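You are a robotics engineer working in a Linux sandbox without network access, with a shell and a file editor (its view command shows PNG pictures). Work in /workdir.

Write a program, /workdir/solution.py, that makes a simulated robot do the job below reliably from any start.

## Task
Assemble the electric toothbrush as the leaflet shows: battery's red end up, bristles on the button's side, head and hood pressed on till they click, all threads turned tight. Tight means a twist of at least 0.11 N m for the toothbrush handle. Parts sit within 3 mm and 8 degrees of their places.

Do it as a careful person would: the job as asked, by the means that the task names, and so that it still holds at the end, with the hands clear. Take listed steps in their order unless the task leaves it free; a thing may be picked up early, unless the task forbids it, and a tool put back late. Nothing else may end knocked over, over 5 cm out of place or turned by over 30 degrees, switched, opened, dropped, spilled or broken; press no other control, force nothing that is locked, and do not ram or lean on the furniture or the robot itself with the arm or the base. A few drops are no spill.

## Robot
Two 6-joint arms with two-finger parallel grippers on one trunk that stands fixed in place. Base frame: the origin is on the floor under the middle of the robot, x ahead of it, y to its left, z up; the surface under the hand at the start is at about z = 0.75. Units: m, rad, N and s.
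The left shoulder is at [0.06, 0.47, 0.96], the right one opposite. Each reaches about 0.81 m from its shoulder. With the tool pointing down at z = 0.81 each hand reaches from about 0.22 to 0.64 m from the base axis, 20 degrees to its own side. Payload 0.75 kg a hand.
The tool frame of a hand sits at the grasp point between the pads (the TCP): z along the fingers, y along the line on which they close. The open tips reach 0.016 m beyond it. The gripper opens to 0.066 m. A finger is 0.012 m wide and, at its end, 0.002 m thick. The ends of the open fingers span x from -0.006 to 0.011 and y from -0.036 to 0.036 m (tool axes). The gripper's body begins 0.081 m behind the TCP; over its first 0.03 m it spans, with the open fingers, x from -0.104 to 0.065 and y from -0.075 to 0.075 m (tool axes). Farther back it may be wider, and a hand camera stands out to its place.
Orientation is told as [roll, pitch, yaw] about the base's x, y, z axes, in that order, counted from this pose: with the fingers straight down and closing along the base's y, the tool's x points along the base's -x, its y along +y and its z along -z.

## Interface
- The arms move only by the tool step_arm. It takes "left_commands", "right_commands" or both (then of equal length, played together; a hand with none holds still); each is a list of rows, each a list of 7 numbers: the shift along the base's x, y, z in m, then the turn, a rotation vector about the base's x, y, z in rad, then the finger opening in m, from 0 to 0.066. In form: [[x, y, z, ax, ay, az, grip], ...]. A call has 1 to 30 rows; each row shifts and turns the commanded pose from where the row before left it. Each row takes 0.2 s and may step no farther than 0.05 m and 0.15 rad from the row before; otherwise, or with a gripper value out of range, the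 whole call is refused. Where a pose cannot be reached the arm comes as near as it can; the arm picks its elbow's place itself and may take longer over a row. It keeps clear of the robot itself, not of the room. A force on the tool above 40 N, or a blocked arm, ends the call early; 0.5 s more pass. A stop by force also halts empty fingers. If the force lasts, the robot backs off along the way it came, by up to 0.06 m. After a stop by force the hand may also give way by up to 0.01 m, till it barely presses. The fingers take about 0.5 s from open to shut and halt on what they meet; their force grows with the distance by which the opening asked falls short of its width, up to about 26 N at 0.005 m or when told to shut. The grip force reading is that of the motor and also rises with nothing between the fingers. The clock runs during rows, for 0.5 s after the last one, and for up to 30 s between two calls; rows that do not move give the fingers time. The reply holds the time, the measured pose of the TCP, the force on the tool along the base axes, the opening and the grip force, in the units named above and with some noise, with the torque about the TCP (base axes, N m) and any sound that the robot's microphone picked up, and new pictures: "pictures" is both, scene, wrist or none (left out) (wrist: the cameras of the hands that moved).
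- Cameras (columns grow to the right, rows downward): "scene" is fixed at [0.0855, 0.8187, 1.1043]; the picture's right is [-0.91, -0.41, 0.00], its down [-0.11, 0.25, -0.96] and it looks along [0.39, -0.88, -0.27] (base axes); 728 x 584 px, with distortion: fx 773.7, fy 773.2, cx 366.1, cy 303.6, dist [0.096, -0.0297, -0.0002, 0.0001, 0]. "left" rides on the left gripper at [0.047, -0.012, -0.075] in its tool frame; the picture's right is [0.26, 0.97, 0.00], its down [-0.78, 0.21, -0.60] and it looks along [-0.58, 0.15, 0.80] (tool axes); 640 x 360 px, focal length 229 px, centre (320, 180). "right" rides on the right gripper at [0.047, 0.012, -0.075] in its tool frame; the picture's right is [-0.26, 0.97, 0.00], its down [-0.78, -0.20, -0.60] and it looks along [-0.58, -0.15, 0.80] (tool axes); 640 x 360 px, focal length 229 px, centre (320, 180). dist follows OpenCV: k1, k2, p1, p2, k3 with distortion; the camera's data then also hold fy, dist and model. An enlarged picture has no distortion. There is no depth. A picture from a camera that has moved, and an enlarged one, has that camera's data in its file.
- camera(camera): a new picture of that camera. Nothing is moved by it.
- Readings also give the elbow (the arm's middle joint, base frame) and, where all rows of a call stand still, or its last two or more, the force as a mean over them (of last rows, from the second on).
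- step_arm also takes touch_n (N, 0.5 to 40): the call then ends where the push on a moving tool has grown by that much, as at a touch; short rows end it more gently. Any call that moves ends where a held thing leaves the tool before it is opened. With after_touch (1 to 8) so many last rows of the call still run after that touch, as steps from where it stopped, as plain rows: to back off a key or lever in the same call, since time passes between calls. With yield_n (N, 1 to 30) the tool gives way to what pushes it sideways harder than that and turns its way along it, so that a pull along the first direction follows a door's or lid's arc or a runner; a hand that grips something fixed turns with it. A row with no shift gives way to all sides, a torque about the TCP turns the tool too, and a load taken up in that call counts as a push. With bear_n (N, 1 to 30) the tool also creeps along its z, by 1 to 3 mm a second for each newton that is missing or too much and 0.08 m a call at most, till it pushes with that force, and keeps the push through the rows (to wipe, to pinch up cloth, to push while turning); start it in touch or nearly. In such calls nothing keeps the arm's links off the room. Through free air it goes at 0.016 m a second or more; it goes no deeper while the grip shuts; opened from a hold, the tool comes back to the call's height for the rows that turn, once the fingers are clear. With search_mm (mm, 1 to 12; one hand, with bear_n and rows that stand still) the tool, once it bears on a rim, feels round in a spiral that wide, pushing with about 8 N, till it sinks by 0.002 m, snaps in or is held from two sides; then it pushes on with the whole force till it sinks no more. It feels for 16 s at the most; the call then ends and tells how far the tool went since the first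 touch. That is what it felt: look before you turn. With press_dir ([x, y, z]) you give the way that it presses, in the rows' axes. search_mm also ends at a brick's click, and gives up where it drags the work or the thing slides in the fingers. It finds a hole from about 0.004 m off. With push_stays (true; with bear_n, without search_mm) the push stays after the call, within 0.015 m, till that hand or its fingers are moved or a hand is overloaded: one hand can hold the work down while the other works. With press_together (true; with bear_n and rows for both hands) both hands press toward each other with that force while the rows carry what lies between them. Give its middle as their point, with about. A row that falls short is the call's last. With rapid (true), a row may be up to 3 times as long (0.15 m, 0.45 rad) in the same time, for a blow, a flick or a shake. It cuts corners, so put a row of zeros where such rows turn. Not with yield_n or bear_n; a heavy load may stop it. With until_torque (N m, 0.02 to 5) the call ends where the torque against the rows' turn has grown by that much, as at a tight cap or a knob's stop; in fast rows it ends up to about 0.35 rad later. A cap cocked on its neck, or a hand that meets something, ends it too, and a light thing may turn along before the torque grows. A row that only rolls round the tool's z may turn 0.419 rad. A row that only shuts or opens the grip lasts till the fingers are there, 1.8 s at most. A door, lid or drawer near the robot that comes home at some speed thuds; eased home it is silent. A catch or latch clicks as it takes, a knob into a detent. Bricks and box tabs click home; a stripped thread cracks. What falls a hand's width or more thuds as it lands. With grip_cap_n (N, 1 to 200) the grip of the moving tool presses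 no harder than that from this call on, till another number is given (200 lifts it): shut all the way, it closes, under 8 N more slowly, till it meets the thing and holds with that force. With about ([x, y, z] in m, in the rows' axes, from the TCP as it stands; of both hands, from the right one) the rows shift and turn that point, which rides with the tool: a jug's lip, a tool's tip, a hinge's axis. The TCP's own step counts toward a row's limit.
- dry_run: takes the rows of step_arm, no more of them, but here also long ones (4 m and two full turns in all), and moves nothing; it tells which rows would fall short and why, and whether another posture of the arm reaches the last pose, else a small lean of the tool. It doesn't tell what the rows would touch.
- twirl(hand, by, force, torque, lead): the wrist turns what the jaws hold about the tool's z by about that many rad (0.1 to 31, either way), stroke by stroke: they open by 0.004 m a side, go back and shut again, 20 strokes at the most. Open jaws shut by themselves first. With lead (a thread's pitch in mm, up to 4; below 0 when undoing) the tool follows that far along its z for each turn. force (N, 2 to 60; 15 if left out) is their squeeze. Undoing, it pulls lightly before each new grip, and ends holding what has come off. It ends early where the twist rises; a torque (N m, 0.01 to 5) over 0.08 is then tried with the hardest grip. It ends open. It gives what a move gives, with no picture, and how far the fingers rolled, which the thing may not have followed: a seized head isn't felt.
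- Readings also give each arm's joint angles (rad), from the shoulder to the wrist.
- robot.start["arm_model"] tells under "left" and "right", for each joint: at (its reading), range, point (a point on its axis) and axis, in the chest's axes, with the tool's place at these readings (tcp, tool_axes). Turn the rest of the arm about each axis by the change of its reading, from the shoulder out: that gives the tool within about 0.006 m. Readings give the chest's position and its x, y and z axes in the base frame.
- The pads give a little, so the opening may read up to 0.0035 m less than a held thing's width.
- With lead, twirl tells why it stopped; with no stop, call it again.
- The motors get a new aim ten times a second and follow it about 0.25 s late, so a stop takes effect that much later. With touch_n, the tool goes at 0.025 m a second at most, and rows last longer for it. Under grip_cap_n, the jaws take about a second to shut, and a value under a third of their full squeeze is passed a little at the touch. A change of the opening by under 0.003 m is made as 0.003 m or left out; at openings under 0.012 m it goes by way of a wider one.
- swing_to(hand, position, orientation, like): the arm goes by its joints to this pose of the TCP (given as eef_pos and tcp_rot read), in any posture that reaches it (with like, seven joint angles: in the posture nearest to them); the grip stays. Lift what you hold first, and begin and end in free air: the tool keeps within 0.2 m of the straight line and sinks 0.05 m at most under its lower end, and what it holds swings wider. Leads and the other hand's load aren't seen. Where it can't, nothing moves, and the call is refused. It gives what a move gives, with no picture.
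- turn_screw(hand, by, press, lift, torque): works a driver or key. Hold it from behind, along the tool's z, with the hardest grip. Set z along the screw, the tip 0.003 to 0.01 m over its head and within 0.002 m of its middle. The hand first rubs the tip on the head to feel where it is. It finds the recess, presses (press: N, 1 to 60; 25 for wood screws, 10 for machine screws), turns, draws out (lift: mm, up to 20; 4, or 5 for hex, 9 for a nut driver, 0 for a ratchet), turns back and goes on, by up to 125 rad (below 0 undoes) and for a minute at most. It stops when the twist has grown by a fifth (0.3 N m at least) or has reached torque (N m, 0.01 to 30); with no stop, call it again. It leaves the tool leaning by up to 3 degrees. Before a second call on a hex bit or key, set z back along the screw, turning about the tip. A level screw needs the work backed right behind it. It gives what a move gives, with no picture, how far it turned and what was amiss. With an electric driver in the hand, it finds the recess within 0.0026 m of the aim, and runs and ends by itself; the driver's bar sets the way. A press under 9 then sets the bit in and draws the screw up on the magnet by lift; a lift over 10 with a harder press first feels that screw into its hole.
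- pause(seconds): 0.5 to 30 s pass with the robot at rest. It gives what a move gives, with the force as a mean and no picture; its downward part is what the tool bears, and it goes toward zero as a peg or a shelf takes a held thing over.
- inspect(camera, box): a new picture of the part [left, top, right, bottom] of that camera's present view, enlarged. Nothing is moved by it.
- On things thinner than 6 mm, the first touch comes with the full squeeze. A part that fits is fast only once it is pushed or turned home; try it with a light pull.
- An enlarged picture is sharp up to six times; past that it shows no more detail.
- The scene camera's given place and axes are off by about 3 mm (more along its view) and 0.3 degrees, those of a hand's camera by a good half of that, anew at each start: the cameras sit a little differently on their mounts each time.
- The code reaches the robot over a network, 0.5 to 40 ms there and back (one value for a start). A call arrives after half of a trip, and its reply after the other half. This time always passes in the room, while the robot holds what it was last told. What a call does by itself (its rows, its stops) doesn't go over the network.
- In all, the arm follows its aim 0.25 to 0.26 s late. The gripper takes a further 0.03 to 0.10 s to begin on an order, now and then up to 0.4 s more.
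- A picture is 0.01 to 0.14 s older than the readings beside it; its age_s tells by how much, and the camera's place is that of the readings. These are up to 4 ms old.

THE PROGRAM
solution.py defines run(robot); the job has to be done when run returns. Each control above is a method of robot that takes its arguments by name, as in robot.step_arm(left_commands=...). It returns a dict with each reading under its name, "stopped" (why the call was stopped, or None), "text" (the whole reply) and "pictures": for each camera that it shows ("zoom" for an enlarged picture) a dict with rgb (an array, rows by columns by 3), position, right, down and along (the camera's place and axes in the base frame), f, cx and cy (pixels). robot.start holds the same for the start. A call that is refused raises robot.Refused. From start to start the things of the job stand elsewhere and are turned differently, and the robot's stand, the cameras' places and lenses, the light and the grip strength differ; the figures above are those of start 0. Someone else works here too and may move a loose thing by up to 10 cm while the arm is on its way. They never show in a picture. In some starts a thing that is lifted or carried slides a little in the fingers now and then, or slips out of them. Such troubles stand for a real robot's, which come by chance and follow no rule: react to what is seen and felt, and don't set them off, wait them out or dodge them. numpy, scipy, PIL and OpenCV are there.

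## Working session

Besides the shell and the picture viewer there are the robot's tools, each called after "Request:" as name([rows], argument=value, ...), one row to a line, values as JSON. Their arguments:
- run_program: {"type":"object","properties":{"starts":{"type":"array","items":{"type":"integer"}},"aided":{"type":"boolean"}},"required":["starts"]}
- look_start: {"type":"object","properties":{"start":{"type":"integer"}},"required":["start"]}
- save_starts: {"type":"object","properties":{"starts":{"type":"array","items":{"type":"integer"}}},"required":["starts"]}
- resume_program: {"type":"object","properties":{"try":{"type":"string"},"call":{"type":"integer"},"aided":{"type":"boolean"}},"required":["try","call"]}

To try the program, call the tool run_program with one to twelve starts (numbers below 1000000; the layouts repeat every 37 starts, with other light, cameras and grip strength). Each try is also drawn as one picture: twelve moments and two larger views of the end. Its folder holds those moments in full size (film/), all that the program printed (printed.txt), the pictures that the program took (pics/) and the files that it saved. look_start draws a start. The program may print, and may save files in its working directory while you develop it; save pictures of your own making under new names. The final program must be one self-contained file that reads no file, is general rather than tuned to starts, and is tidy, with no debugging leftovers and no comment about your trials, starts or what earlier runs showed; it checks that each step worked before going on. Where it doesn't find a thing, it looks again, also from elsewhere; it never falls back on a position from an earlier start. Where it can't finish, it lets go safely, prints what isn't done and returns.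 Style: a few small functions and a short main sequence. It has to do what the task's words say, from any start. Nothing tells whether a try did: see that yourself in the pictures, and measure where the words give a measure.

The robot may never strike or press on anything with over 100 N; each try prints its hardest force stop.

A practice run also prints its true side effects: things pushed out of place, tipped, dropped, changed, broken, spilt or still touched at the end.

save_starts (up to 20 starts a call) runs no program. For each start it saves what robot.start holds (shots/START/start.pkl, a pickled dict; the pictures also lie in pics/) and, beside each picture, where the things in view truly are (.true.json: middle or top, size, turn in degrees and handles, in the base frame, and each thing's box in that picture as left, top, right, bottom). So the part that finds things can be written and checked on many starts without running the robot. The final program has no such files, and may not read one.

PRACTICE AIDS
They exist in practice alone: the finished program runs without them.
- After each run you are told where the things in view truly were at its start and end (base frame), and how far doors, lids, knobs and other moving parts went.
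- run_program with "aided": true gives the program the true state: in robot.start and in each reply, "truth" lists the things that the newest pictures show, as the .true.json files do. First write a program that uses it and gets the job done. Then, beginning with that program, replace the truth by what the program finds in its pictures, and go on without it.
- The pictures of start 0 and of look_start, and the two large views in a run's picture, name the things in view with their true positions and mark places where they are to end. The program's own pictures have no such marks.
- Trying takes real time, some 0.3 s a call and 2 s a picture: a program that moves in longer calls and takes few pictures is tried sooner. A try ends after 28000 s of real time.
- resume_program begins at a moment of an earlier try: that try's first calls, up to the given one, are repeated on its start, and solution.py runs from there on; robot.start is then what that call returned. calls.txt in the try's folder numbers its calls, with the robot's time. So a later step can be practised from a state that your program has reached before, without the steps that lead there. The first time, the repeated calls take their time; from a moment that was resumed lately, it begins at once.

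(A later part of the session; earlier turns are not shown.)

View /workdir/tmp/a.png

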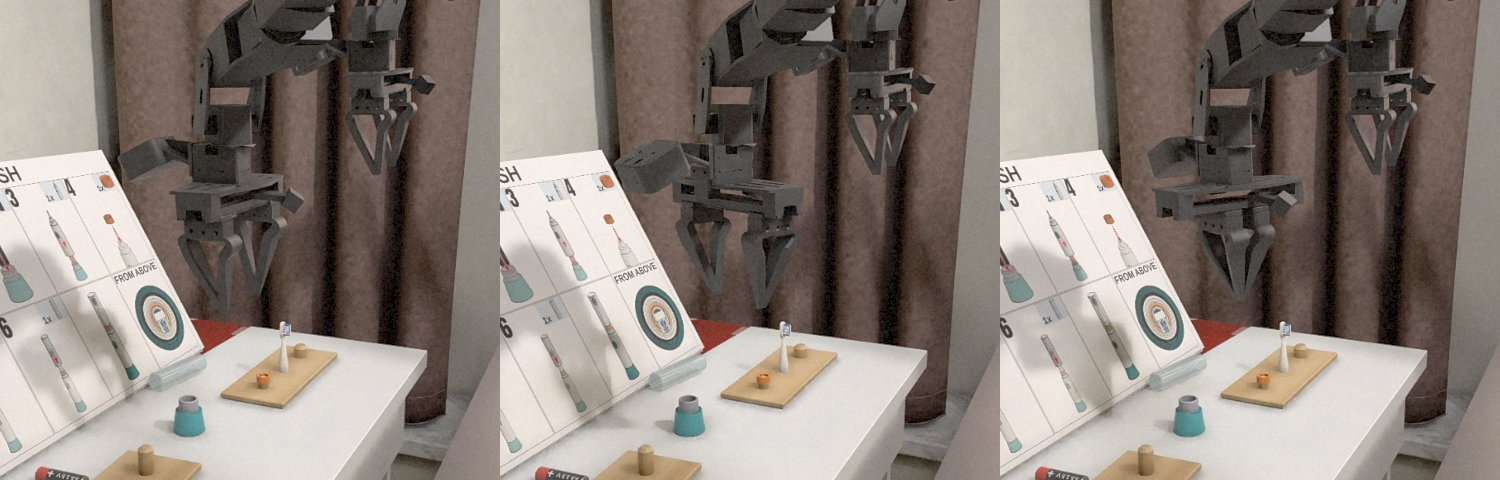

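View /workdir/tmp/b.png

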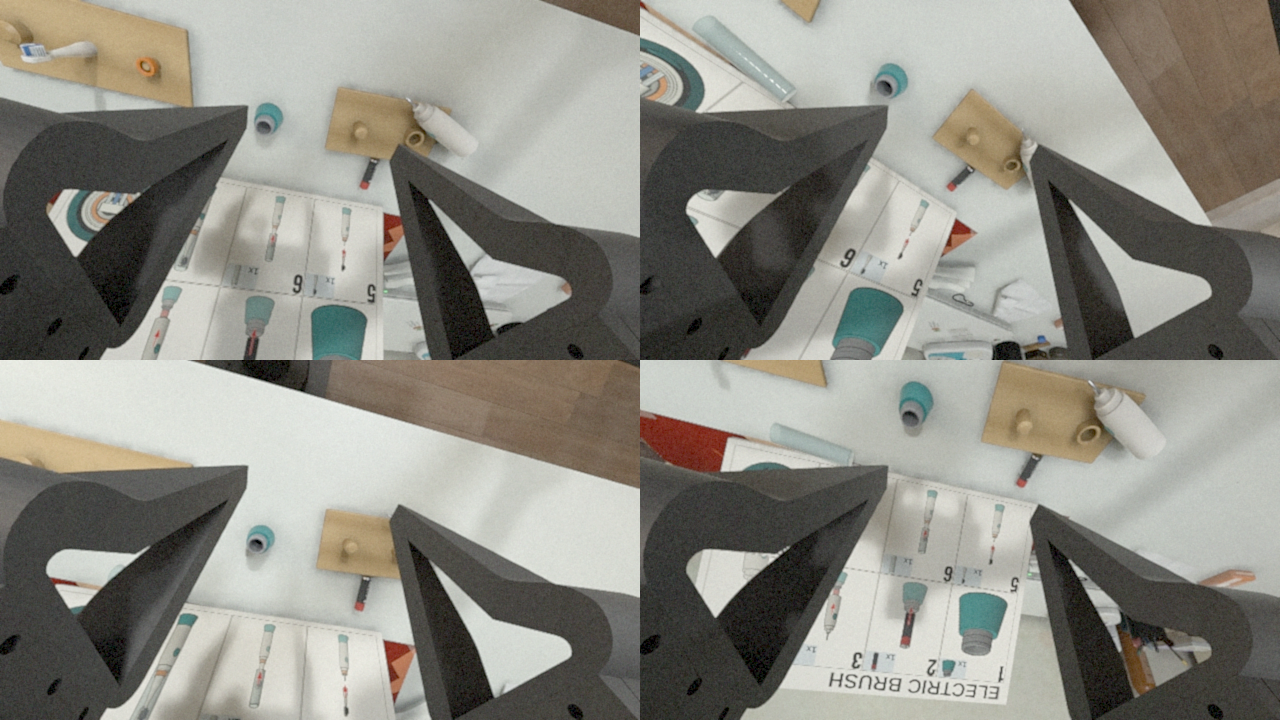

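```bash
cd /workdir; python3 -c "
import json,glob
S={}
for f in glob.glob('shots/*/pics/*.true.json'):
    for t in json.load(open(f))['things']:
        if 'size' in t: S.setdefault(t['name'],set()).add(tuple(t['size']))
for k,v in S.items(): print(k,v)
"
cat > dev/e2.py <<'E'
import numpy as np, cv2, pickle, time
from scipy.spatial.transform import Rotation as Rot
def run(robot):
    LOG=[]
    sc=robot.start['pictures']['scene']
    for t in robot.start['truth']:
        if t['name'] not in ('toothbrush foot','toothbrush battery','colour ring','toothbrush handle','brush head','toothbrush hood','brush head board','battery board'): continue
        d=np.array(t['centre'])-sc['position']; z=d@sc['along']; x=d@sc['right']/z; y=d@sc['down']/z
        k=1+sc['dist'][0]*(x*x+y*y)
        u=sc['cx']+sc['f']*x*k; v=sc['cy']+sc['f']*y*k
        w=max(60,max(t['size'])*sc['f']/z*0.6); h=w*0.8
        b=[max(0,int(u-w)),max(0,int(v-h)),min(728,int(u+w)),min(584,int(v+h))]
        r=robot.inspect(camera='scene',box=b)
        LOG.append(dict(name=t['name'],truth=t,pic=r['pictures']['zoom'],box=b))
    pickle.dump(LOG,open('log.pkl','wb'))
E
cp dev/e2.py solution.py
```

```text
toothbrush foot {(0.035, 0.035, 0.036)}
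toothbrush battery {(0.014, 0.014, 0.05)}
colour ring {(0.017, 0.017, 0.008)}
toothbrush handle {(0.028, 0.028, 0.108)}
brush head {(0.013, 0.015, 0.064)}
toothbrush hood {(0.024, 0.024, 0.084)}
brush head board {(0.19, 0.08, 0.024)}
battery board {(0.14, 0.08, 0.034)}
toothbrush leaflet {(0.42, 0.193, 0.265)}
hand soap bottle {(0.103, 0.061, 0.156)}
hand soap bottle collar {(0.033, 0.032, 0.156)}
round cap {(0.031, 0.03, 0.031)}
pointed cap {(0.026, 0.025, 0.054)}
cooling lotion bottle {(0.032, 0.032, 0.075)}
saline bottle {(0.032, 0.032, 0.074)}
USB plug {(0.009, 0.017, 0.034)}
```

Request:
run_program(starts=[2,7,3], aided=true)

```text
start 2: the program ran to its end; ended at 0 s after 8 calls; force stops 0; side effects: none; picture: runs/006_start2/film.png
truly, at the start (base frame, m): toothbrush foot middle [0.48, 0.128, 0.768], turned -75.0 degrees; toothbrush battery middle [0.448, 0.239, 0.783], turned -152.0 degrees; colour ring middle [0.427, -0.014, 0.77], turned -74.0 degrees; toothbrush handle middle [0.538, 0.239, 0.763], turned -18.0 degrees; brush head middle [0.444, -0.072, 0.79], turned -74.0 degrees; toothbrush hood middle [0.434, -0.129, 0.77], turned 151.0 degrees; battery board middle [0.464, 0.293, 0.767], turned -95.0 degrees; toothbrush leaflet middle [0.656, 0.116, 0.883], turned -91.0 degrees; brush head board middle [0.444, -0.072, 0.762], turned -74.0 degrees; right desk drawer middle [0.49, 0.147, 0.649], slid to 0.0 (shut 0.0, open 0.35)
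truly, at the end (base frame, m): toothbrush foot middle [0.48, 0.128, 0.768], turned -75.0 degrees; toothbrush battery middle [0.448, 0.239, 0.783], turned -152.0 degrees; colour ring middle [0.427, -0.014, 0.77], turned -74.0 degrees; toothbrush handle middle [0.538, 0.239, 0.763], turned -18.0 degrees; brush head middle [0.444, -0.072, 0.79], turned -74.0 degrees; toothbrush hood middle [0.434, -0.129, 0.77], turned 151.0 degrees; battery board middle [0.464, 0.293, 0.767], turned -95.0 degrees; toothbrush leaflet middle [0.656, 0.116, 0.883], turned -91.0 degrees; brush head board middle [0.444, -0.072, 0.762], turned -74.0 degrees; right desk drawer middle [0.49, 0.147, 0.649], slid to 0.0 (shut 0.0, open 0.35)
truly, parts that move: right desk drawer slides from 0 (shut) to 350 (open) mm: 0 at the start, 0 to 0 on the way, 0 at the end

start 7: the program ran to its end; ended at 0 s after 8 calls; force stops 0; side effects: none; picture: runs/006_start7/film.png
truly, at the start (base frame, m): toothbrush foot middle [0.443, 0.164, 0.768], turned -86.0 degrees; toothbrush battery middle [0.37, 0.334, 0.775], turned 123.0 degrees; colour ring middle [0.397, 0.032, 0.77], turned -82.0 degrees; toothbrush handle middle [0.468, 0.259, 0.77], turned -67.0 degrees; brush head middle [0.405, -0.027, 0.79], turned -82.0 degrees; toothbrush hood middle [0.414, -0.087, 0.8], turned -82.0 degrees; brush head board middle [0.405, -0.027, 0.762], turned -82.0 degrees; battery board middle [0.42, 0.3, 0.767], turned -90.0 degrees; toothbrush leaflet middle [0.615, 0.14, 0.883], turned -90.0 degrees; right desk drawer middle [0.44, 0.147, 0.649], slid to 0.0 (shut 0.0, open 0.35); crumpled tissue middle [0.672, 0.469, 0.757], its own corners [[0.605, 0.482, 0.76], [0.658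, 0.405, 0.758], [0.738, 0.449, 0.756], [0.703, 0.536, 0.755]], 74% lying open
truly, at the end (base frame, m): toothbrush foot middle [0.443, 0.164, 0.768], turned -86.0 degrees; toothbrush battery middle [0.37, 0.334, 0.775], turned 123.0 degrees; colour ring middle [0.397, 0.032, 0.77], turned -82.0 degrees; toothbrush handle middle [0.468, 0.259, 0.77], turned -67.0 degrees; brush head middle [0.405, -0.027, 0.79], turned -82.0 degrees; toothbrush hood middle [0.414, -0.087, 0.8], turned -82.0 degrees; brush head board middle [0.405, -0.027, 0.762], turned -82.0 degrees; battery board middle [0.42, 0.3, 0.767], turned -90.0 degrees; toothbrush leaflet middle [0.615, 0.14, 0.883], turned -90.0 degrees; right desk drawer middle [0.44, 0.147, 0.649], slid to 0.0 (shut 0.0, open 0.35); crumpled tissue middle [0.672, 0.469, 0.757], its own corners [[0.605, 0.482, 0.76], [0.658, 0.405, 0.758], [0.738, 0.449, 0.756], [0.703, 0.536, 0.755]], 74% lying open
truly, parts that move: right desk drawer slides from 0 (shut) to 350 (open) mm: 0 at the start, 0 to 0 on the way, 0 at the end

start 3: the program ran to its end; ended at 0 s after 8 calls; force stops 0; side effects: none; picture: runs/006_start3/film.png
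truly, at the start (base frame, m): toothbrush foot middle [0.426, 0.099, 0.768], turned -104.0 degrees; toothbrush battery middle [0.436, 0.271, 0.783], turned 30.0 degrees; colour ring middle [0.402, 0.02, 0.77], turned -89.0 degrees; toothbrush handle middle [0.475, 0.217, 0.763], turned -101.0 degrees; brush head middle [0.403, -0.04, 0.79], turned -89.0 degrees; toothbrush hood middle [0.417, -0.167, 0.762], turned 175.0 degrees; brush head board middle [0.403, -0.04, 0.762], turned -89.0 degrees; battery board middle [0.388, 0.245, 0.767], turned -108.0 degrees; toothbrush leaflet middle [0.614, 0.075, 0.883], turned -90.0 degrees; right desk drawer middle [0.44, 0.097, 0.649], slid to 0.0 (shut 0.0, open 0.35); hand soap bottle middle [0.784, -0.093, 0.828], turned -132.0 degrees
truly, at the end (base frame, m): toothbrush foot middle [0.426, 0.099, 0.768], turned -104.0 degrees; toothbrush battery middle [0.436, 0.271, 0.783], turned 30.0 degrees; colour ring middle [0.402, 0.02, 0.77], turned -89.0 degrees; toothbrush handle middle [0.475, 0.217, 0.763], turned -101.0 degrees; brush head middle [0.403, -0.04, 0.79], turned -89.0 degrees; toothbrush hood middle [0.417, -0.167, 0.762], turned 175.0 degrees; brush head board middle [0.403, -0.04, 0.762], turned -89.0 degrees; battery board middle [0.388, 0.245, 0.767], turned -108.0 degrees; toothbrush leaflet middle [0.614, 0.075, 0.883], turned -90.0 degrees; right desk drawer middle [0.44, 0.097, 0.649], slid to 0.0 (shut 0.0, open 0.35); hand soap bottle middle [0.784, -0.093, 0.828], turned -132.0 degrees
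truly, parts that move: right desk drawer slides from 0 (shut) to 350 (open) mm: 0 at the start, 0 to 0 on the way, 0 at the end
```

```bash
cd /workdir; ls -la --time-style=full-iso runs/*/log.pkl
```

```text
-rw-r--r-- 1 agent agent 14291393 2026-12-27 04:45:42.371285931 +0000 runs/005_start0/log.pkl
-rw-r--r-- 1 agent agent 10155603 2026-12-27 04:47:34.139291275 +0000 runs/006_start2/log.pkl
-rw-r--r-- 1 agent agent 10155602 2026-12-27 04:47:32.675291205 +0000 runs/006_start3/log.pkl
-rw-r--r-- 1 agent agent 10155604 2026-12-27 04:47:30.515291101 +0000 runs/006_start7/log.pkl
```

```bash
cd /workdir; python3 -c "
import cv2,numpy as np,pickle
def g(s,n):
    L=pickle.load(open(f'runs/006_start{s}/log.pkl','rb'))
    p=[l for l in L if l['name']==n][0]['pic']['rgb'][:,:,::-1]/255.
    return np.clip((p/np.percentile(p,99))**0.8*255,0,255).astype('uint8')
a=np.vstack([np.hstack([g(2,'toothbrush handle'),g(2,'toothbrush battery')[:,200:530],g(7,'toothbrush hood')[:,150:580],g(2,'colour ring')[:,200:530]]),
np.hstack([g(3,'toothbrush handle'),g(3,'toothbrush foot')[:,200:530],g(3,'brush head')[:,150:580],g(2,'brush head')[:,200:530]])])
cv2.imwrite('tmp/a.png',a)
"
```

```text
(no output)
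```

View /workdir/tmp/a.png

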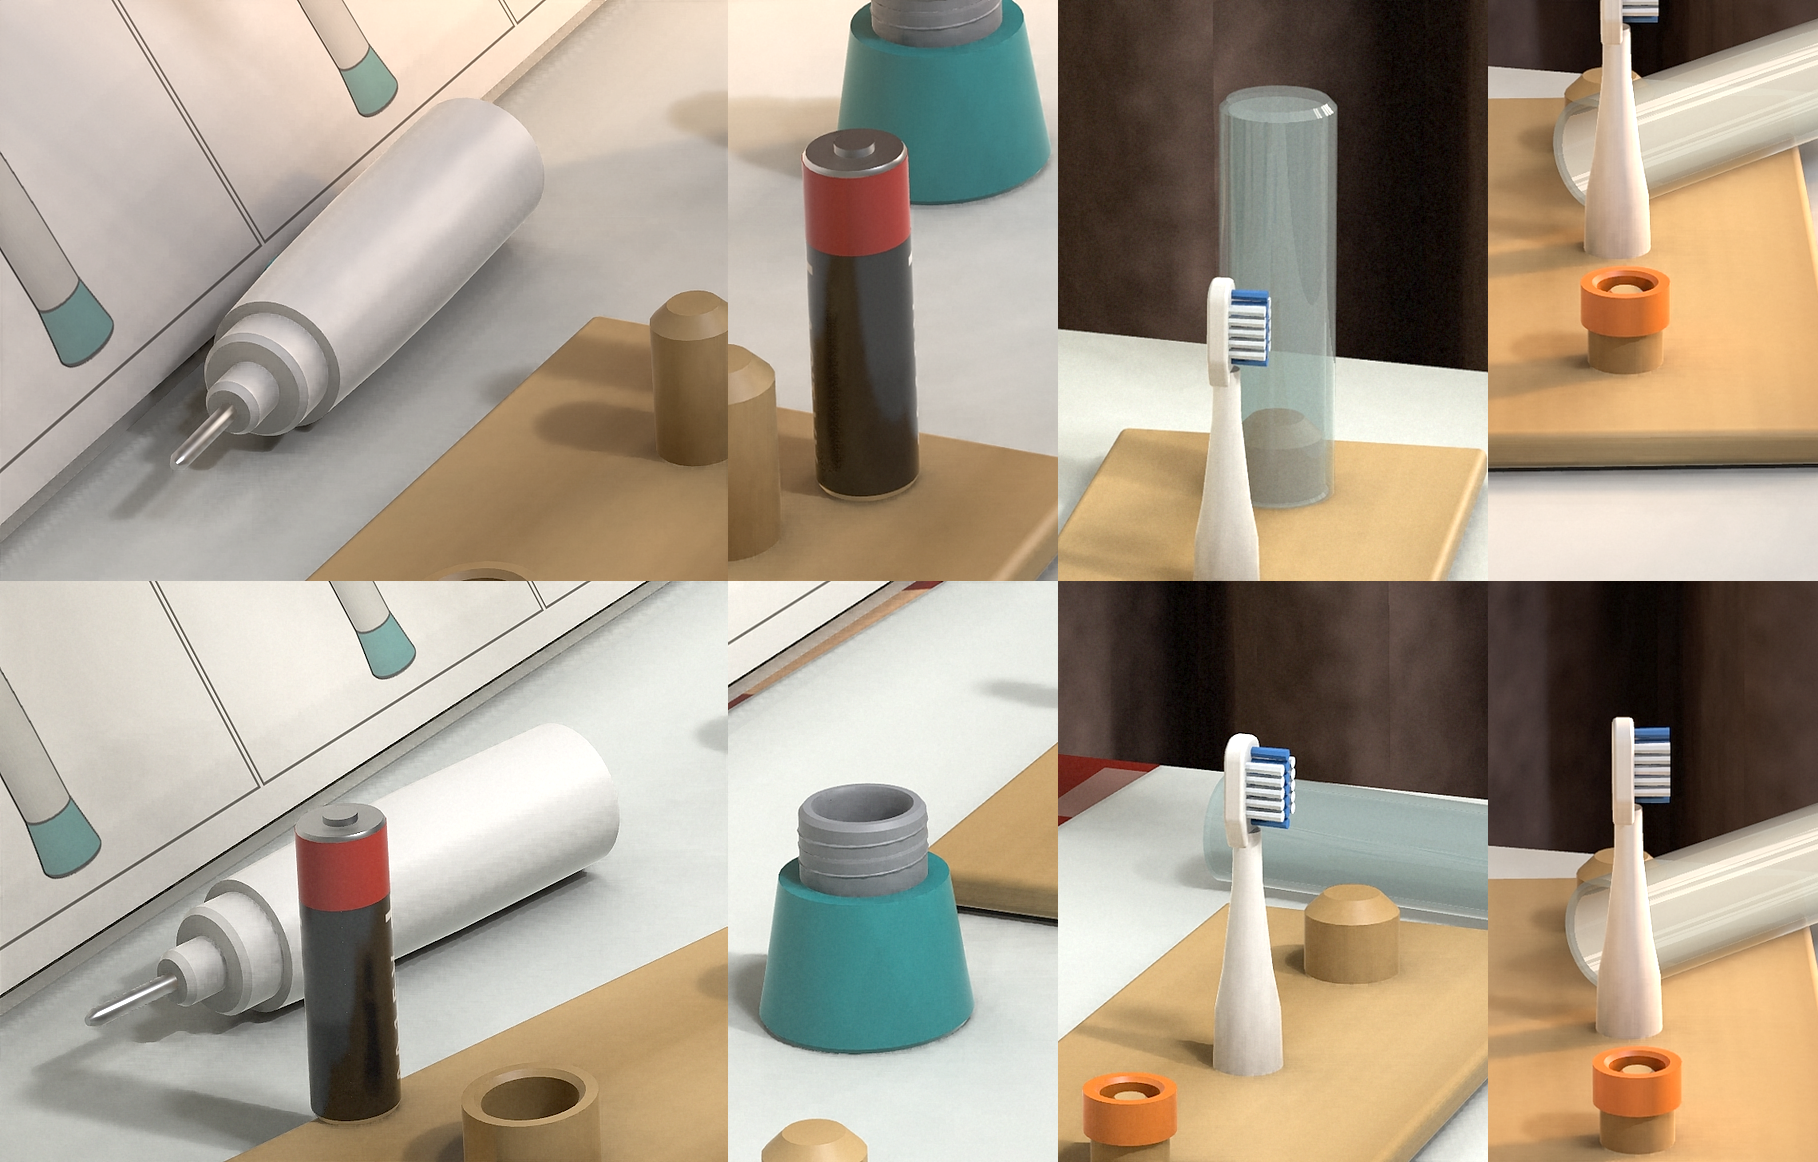

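```bash
cd /workdir; cat > dev/meas.py <<'E'
import numpy as np, cv2, pickle
from scipy.spatial.transform import Rotation as Rot
from scipy.ndimage import map_coordinates
np.set_printoptions(precision=3, suppress=True, linewidth=200)
def unit(v): v=np.asarray(v,float); return v/np.linalg.norm(v,axis=-1,keepdims=True)
class View:
    def __init__(s,p):
        s.rgb=p['rgb']; s.c=np.array(p['position'],float)
        u,_,vt=np.linalg.svd(np.array([p['right'],p['down'],p['along']])); s.R=u@vt
        s.f=p['f']; s.pp=np.array([p['cx'],p['cy']])-0.5
        x=s.rgb.astype(np.float32); x=np.sqrt(x/np.percentile(x,90)+0.02)
        s.F=cv2.GaussianBlur(np.dstack([x.mean(2),x[...,0]-x[...,1],x[...,1]-x[...,2]]),(0,0),0.8)
    def proj(s,P):
        q=(P-s.c)@s.R.T; return s.f*q[...,:2]/q[...,2:]+s.pp
    def ray(s,uv): return unit(np.append((np.array(uv)-s.pp)/s.f,1)@s.R)
def frame(a):
    a=unit(a); x=unit(np.cross([0,1,0] if abs(a[1])<.9 else [1,0,0],a)); return np.array([x,np.cross(a,x),a]).T
def contour(prof,circ,C,n=48,m=12):
    prof=np.array(prof,float)*1e-3; rho=np.hypot(C[0],C[1]); ph=np.arctan2(C[1],C[0]); P=[];T=[]
    for (z0,r0),(z1,r1) in zip(prof[:-1],prof[1:]):
        s=(r1-r0)/max(z1-z0,1e-6); k=np.clip((r0+s*(C[2]-z0))/rho,-1,1); t=np.linspace(.08,.92,m)[:,None]
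        for sg in(1,-1):
            a=ph+sg*np.arccos(k); e=np.array([np.cos(a),np.sin(a),0]); A=e*r0+[0,0,z0]; B=e*r1+[0,0,z1]
            P.append(A+t*(B-A)); T.append(np.tile(unit(B-A+1e-9),(m,1))*(abs(k)<1 and z1-z0>0.0025))
    a=np.arange(n)*2*np.pi/n
    for z,r in np.array(circ)*1e-3:
        P.append(np.c_[r*np.cos(a),r*np.sin(a),np.full(n,z)]); T.append(np.c_[-np.sin(a),np.cos(a),0*a])
    return np.vstack(P),np.vstack(T)
def visible(prof,P,T,C):
    prof=np.array(prof,float)*1e-3; Q=P[:,None]+unit(C-P)[:,None]*np.geomspace(3e-4,.1,40)[None,:,None]
    return ~(np.hypot(Q[...,0],Q[...,1])<np.interp(Q[...,2],prof[:,0]+np.arange(len(prof))*1e-9,prof[:,1],left=0,right=0)-1e-4).any(1)&(np.abs(T).sum(1)>0)
def edges(v,uv,n,w):
    s=np.arange(-w-1,w+1.01,.5); t=n[:,::-1]*[1,-1]; acc=0
    for o in(-2,0,2):
        g=(uv[:,None]+n[:,None]*s[None,:,None]+o*t[:,None]).astype(np.float32); acc=acc+cv2.remap(v.F,g[...,0],g[...,1],cv2.INTER_CUBIC,borderMode=cv2.BORDER_REPLICATE)/3
    r=np.linalg.norm(acc[:,2:]-acc[:,:-2],axis=2); s=s[1:-1]
    pk=(r[:,1:-1]>=r[:,2:])&(r[:,1:-1]>=r[:,:-2]); i=(pk*np.minimum(r[:,1:-1],.03)*np.exp(-(s[1:-1]/w)**2*1.5)).argmax(1)+1; k=np.arange(len(uv))
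    a,b,c=r[k,i-1],r[k,i],r[k,i+1]
    return s[i]+np.clip(.25*(a-c)/(a-2*b+c-1e-9),-.5,.5), np.clip((b-.003)/.01,0,1)*pk.any(1)
def fit(views,model,dims,poses,free,ws=(10,8,6,5,4,3,2,2,2),ppos=1e-3,dp=.5):
    names=list(dims); x0=np.concatenate([[dims[k] for k in names]]+[np.zeros(6)]*len(views)); x=x0.copy(); nd=len(names)
    sig=np.concatenate([[dp if k in free else 1e-4 for k in names]]+[np.r_[ppos*1e3,ppos*1e3,ppos*1e3,[0.3 if abs(p[1][2])>.99 else 5]*3] for p in poses])
    def pts(x,j):
        d=x[nd+6*j:][:6]; p=poses[j][0]+d[:3]*1e-3; R=Rot.from_rotvec(np.radians(d[3:])).as_matrix()@frame(poses[j][1])
        prof,circ=model(**dict(zip(names,x[:nd]))); C=(views[j].c-p)@R; P,T=contour(prof,circ,C)
        return views[j].proj(P@R.T+p),views[j].proj((P+T*1e-4)@R.T+p),lambda:visible(prof,P,T,C)
    for w in ws:
        H=np.diag(1/sig**2); g=(x0-x)/sig**2; out=[]
        for j,v in enumerate(views):
            uv,u2,vis=pts(x,j); k=vis(); t=unit((u2-uv)[k]); n=t[:,::-1]*[1,-1]; e,wt=edges(v,uv[k],n,w)
            wt=wt*np.clip(1-(e/w)**2,0,1)**2; J=np.zeros((k.sum(),len(x)))
            for i in list(range(nd))+list(range(nd+6*j,nd+6*j+6)):
                y=x.copy(); y[i]+=.01; J[:,i]=((pts(y,j)[0]-uv)[k]*n).sum(1)/.01
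            H+=J.T@(J*wt[:,None])/ (w/2)**2; g+=J.T@(wt*e)/(w/2)**2; out.append((uv[k],e,wt))
        x=x+np.linalg.solve(H,g)
    print({k:round(float(a),2) for k,a in zip(names,x)}); print(x[nd:].reshape(-1,6))
    ims=[]
    for v,(uv,e,wt) in zip(views,out):
        im=np.clip((v.rgb[:,:,::-1]/np.percentile(v.rgb,99))**.8*255,0,255).astype('uint8').copy()
        for p,a in zip(uv,wt): cv2.circle(im,tuple(np.round(p*16).astype(int)),14,(0,255,0) if a>.3 else (0,0,255),-1,cv2.LINE_AA,4)
        lo=np.maximum(uv.min(0)-15,0).astype(int); hi=(uv.max(0)+15).astype(int); im=im[lo[1]:hi[1],lo[0]:hi[0]]
        ims.append(cv2.resize(im,None,fx=480/im.shape[0],fy=480/im.shape[0],interpolation=cv2.INTER_CUBIC))
    return np.hstack(ims)
def load(s,n):
    L=pickle.load(open(f'runs/006_start{s}/log.pkl','rb')); l=[l for l in L if l['name']==n][0]; return View(l['pic']),l['truth']
def standing(v,t,uvbase=None):
    p=np.array(t['centre'])-[0,0,t['size'][2]/2]
    return p,np.array([0,0,1.])
def recentre(v,model,dims,p,a,rng=45):
    prof,circ=model(**dims); R=frame(a); C=(v.c-p)@R; P,T=contour(prof,circ,C); k=visible(prof,P,T,C)
    uv=v.proj(P[k]@R.T+p); t=unit(v.proj((P+T*1e-4)[k]@R.T+p)-uv); n=t[:,::-1]*[1,-1]
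    F=cv2.GaussianBlur(v.F,(0,0),1.5); gx=cv2.Sobel(F,-1,1,0)/8; gy=cv2.Sobel(F,-1,0,1)/8; best=(0,None)
    for dx in range(-rng,rng+1,2):
        for dy in range(-rng,rng+1,2):
            q=np.clip(np.round(uv+[dx,dy]).astype(int),0,[F.shape[1]-1,F.shape[0]-1]); sc=np.minimum(np.linalg.norm(gx[q[:,1],q[:,0]]*n[:,:1]+gy[q[:,1],q[:,0]]*n[:,1:],axis=1),.015).sum()
            if sc>best[0]: best=(sc,(dx,dy))
    z=(p-v.c)@v.R[2]; return p+(best[1][0]*v.R[0]+best[1][1]*v.R[1])*z/v.f,a
if __name__=='__main__':
    def foot(r0,z0,r1,z1,rn,rt,ri,H): return [(z0,r0),(z1,r1),(z1,rn),(H-.8,rn),(H,rt)],[(z0,r0),(z1,r1),(z1,rn),(H,rt),(H,ri)]
    def bat(r,zr,zt,rt,rn,H): return [(0,r),(zt,r),(zt+.5,rt),(zt+.5,rn),(H,rn)],[(0,r),(zr,r),(zt,r),(H,rn)]
    def ring(r,H,ri): return [(0,r),(H,r)],[(0,r),(H,r),(H,ri)]
    def head(r0,z1,r1,z2,r2,z3,r3): return [(0,r0),(z1,r1),(z2,r2),(z3,r3)],[(0,r0)]
    def hood(r,z1,rt,H): return [(0,r),(z1,r),(H,rt)],[(0,r),(z1,r),(H,rt)]
    ims=[]
    for n,m,d,ss,fixed in [('toothbrush foot',foot,dict(r0=17.5,z0=0.6,r1=14,z1=24,rn=10.5,rt=9.8,ri=8,H=36),(2,3,7),['z0']),
        ('toothbrush battery',bat,dict(r=7,zr=38,zt=48,rt=6.5,rn=2.7,H=50),(2,3,7),[]),('colour ring',ring,dict(r=8.5,H=8,ri=6.3),(2,3,7),[]),
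        ('brush head',head,dict(r0=6.3,z1=11,r1=6,z2=30,r2=3.5,z3=43,r3=2.7),(2,3,7),[]),('toothbrush hood',hood,dict(r=12,z1=82,rt=10,H=84),(7,),[])]:
        vs=[];ps=[]
        for s in ss:
            v,t=load(s,n); vs.append(v); ps.append(recentre(v,m,d,*standing(v,t)))
        print(n); ims.append(fit(vs,m,d,ps,[k for k in d if k not in fixed],ppos=5e-4,dp=2))
    a=np.hstack([ims[0][:,:900],ims[1],ims[4]]); b=np.hstack([ims[2][:,:1100],ims[3]]); W=max(a.shape[1],b.shape[1])
    cv2.imwrite('tmp/a.png',np.vstack([np.pad(x,((0,0),(0,W-x.shape[1]),(0,0))) for x in(a,b)]))
E
python3 dev/meas.py
```

```text
toothbrush foot
{'r0': 17.43, 'z0': 0.6, 'r1': 13.82, 'z1': 23.8, 'rn': 10.44, 'rt': 9.59, 'ri': 8.28, 'H': 35.8}
[[-0.498  0.466  0.244 -0.109  0.09  -0.   ]
 [ 0.091 -0.66  -0.181  0.373  0.153  0.   ]
 [-0.093 -0.136  0.145 -0.031  0.092 -0.   ]]
toothbrush battery
{'r': 7.09, 'zr': 37.34, 'zt': 47.75, 'rt': 6.5, 'rn': 2.76, 'H': 49.74}
[[-0.264  0.47  -0.002  0.305  0.192 -0.   ]
 [ 0.096 -0.597  0.284 -0.34  -0.288 -0.   ]
 [ 0.115 -0.303  0.235 -0.166 -0.098  0.   ]]
colour ring
{'r': 8.24, 'H': 7.72, 'ri': 6.12}
[[ 0.132  0.156  0.06  -0.242 -0.044 -0.   ]
 [-0.016 -0.205  0.058  0.059  0.086  0.   ]
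 [ 0.027 -0.074  0.229 -0.27  -0.066 -0.   ]]
brush head
{'r0': 6.66, 'z1': 9.36, 'r1': 6.33, 'z2': 30.63, 'r2': 3.3, 'z3': 42.99, 'r3': 2.6}
[[-0.28  -0.013  0.131 -0.043  0.077 -0.   ]
 [ 0.087 -0.058  0.017 -0.057  0.093  0.   ]
 [ 0.096 -0.127  0.307 -0.033  0.007  0.   ]]
toothbrush hood
{'r': 12.03, 'z1': 82.43, 'rt': 10.55, 'H': 84.19}
[[-0.153  0.065 -0.292 -0.052  0.065 -0.   ]]
```

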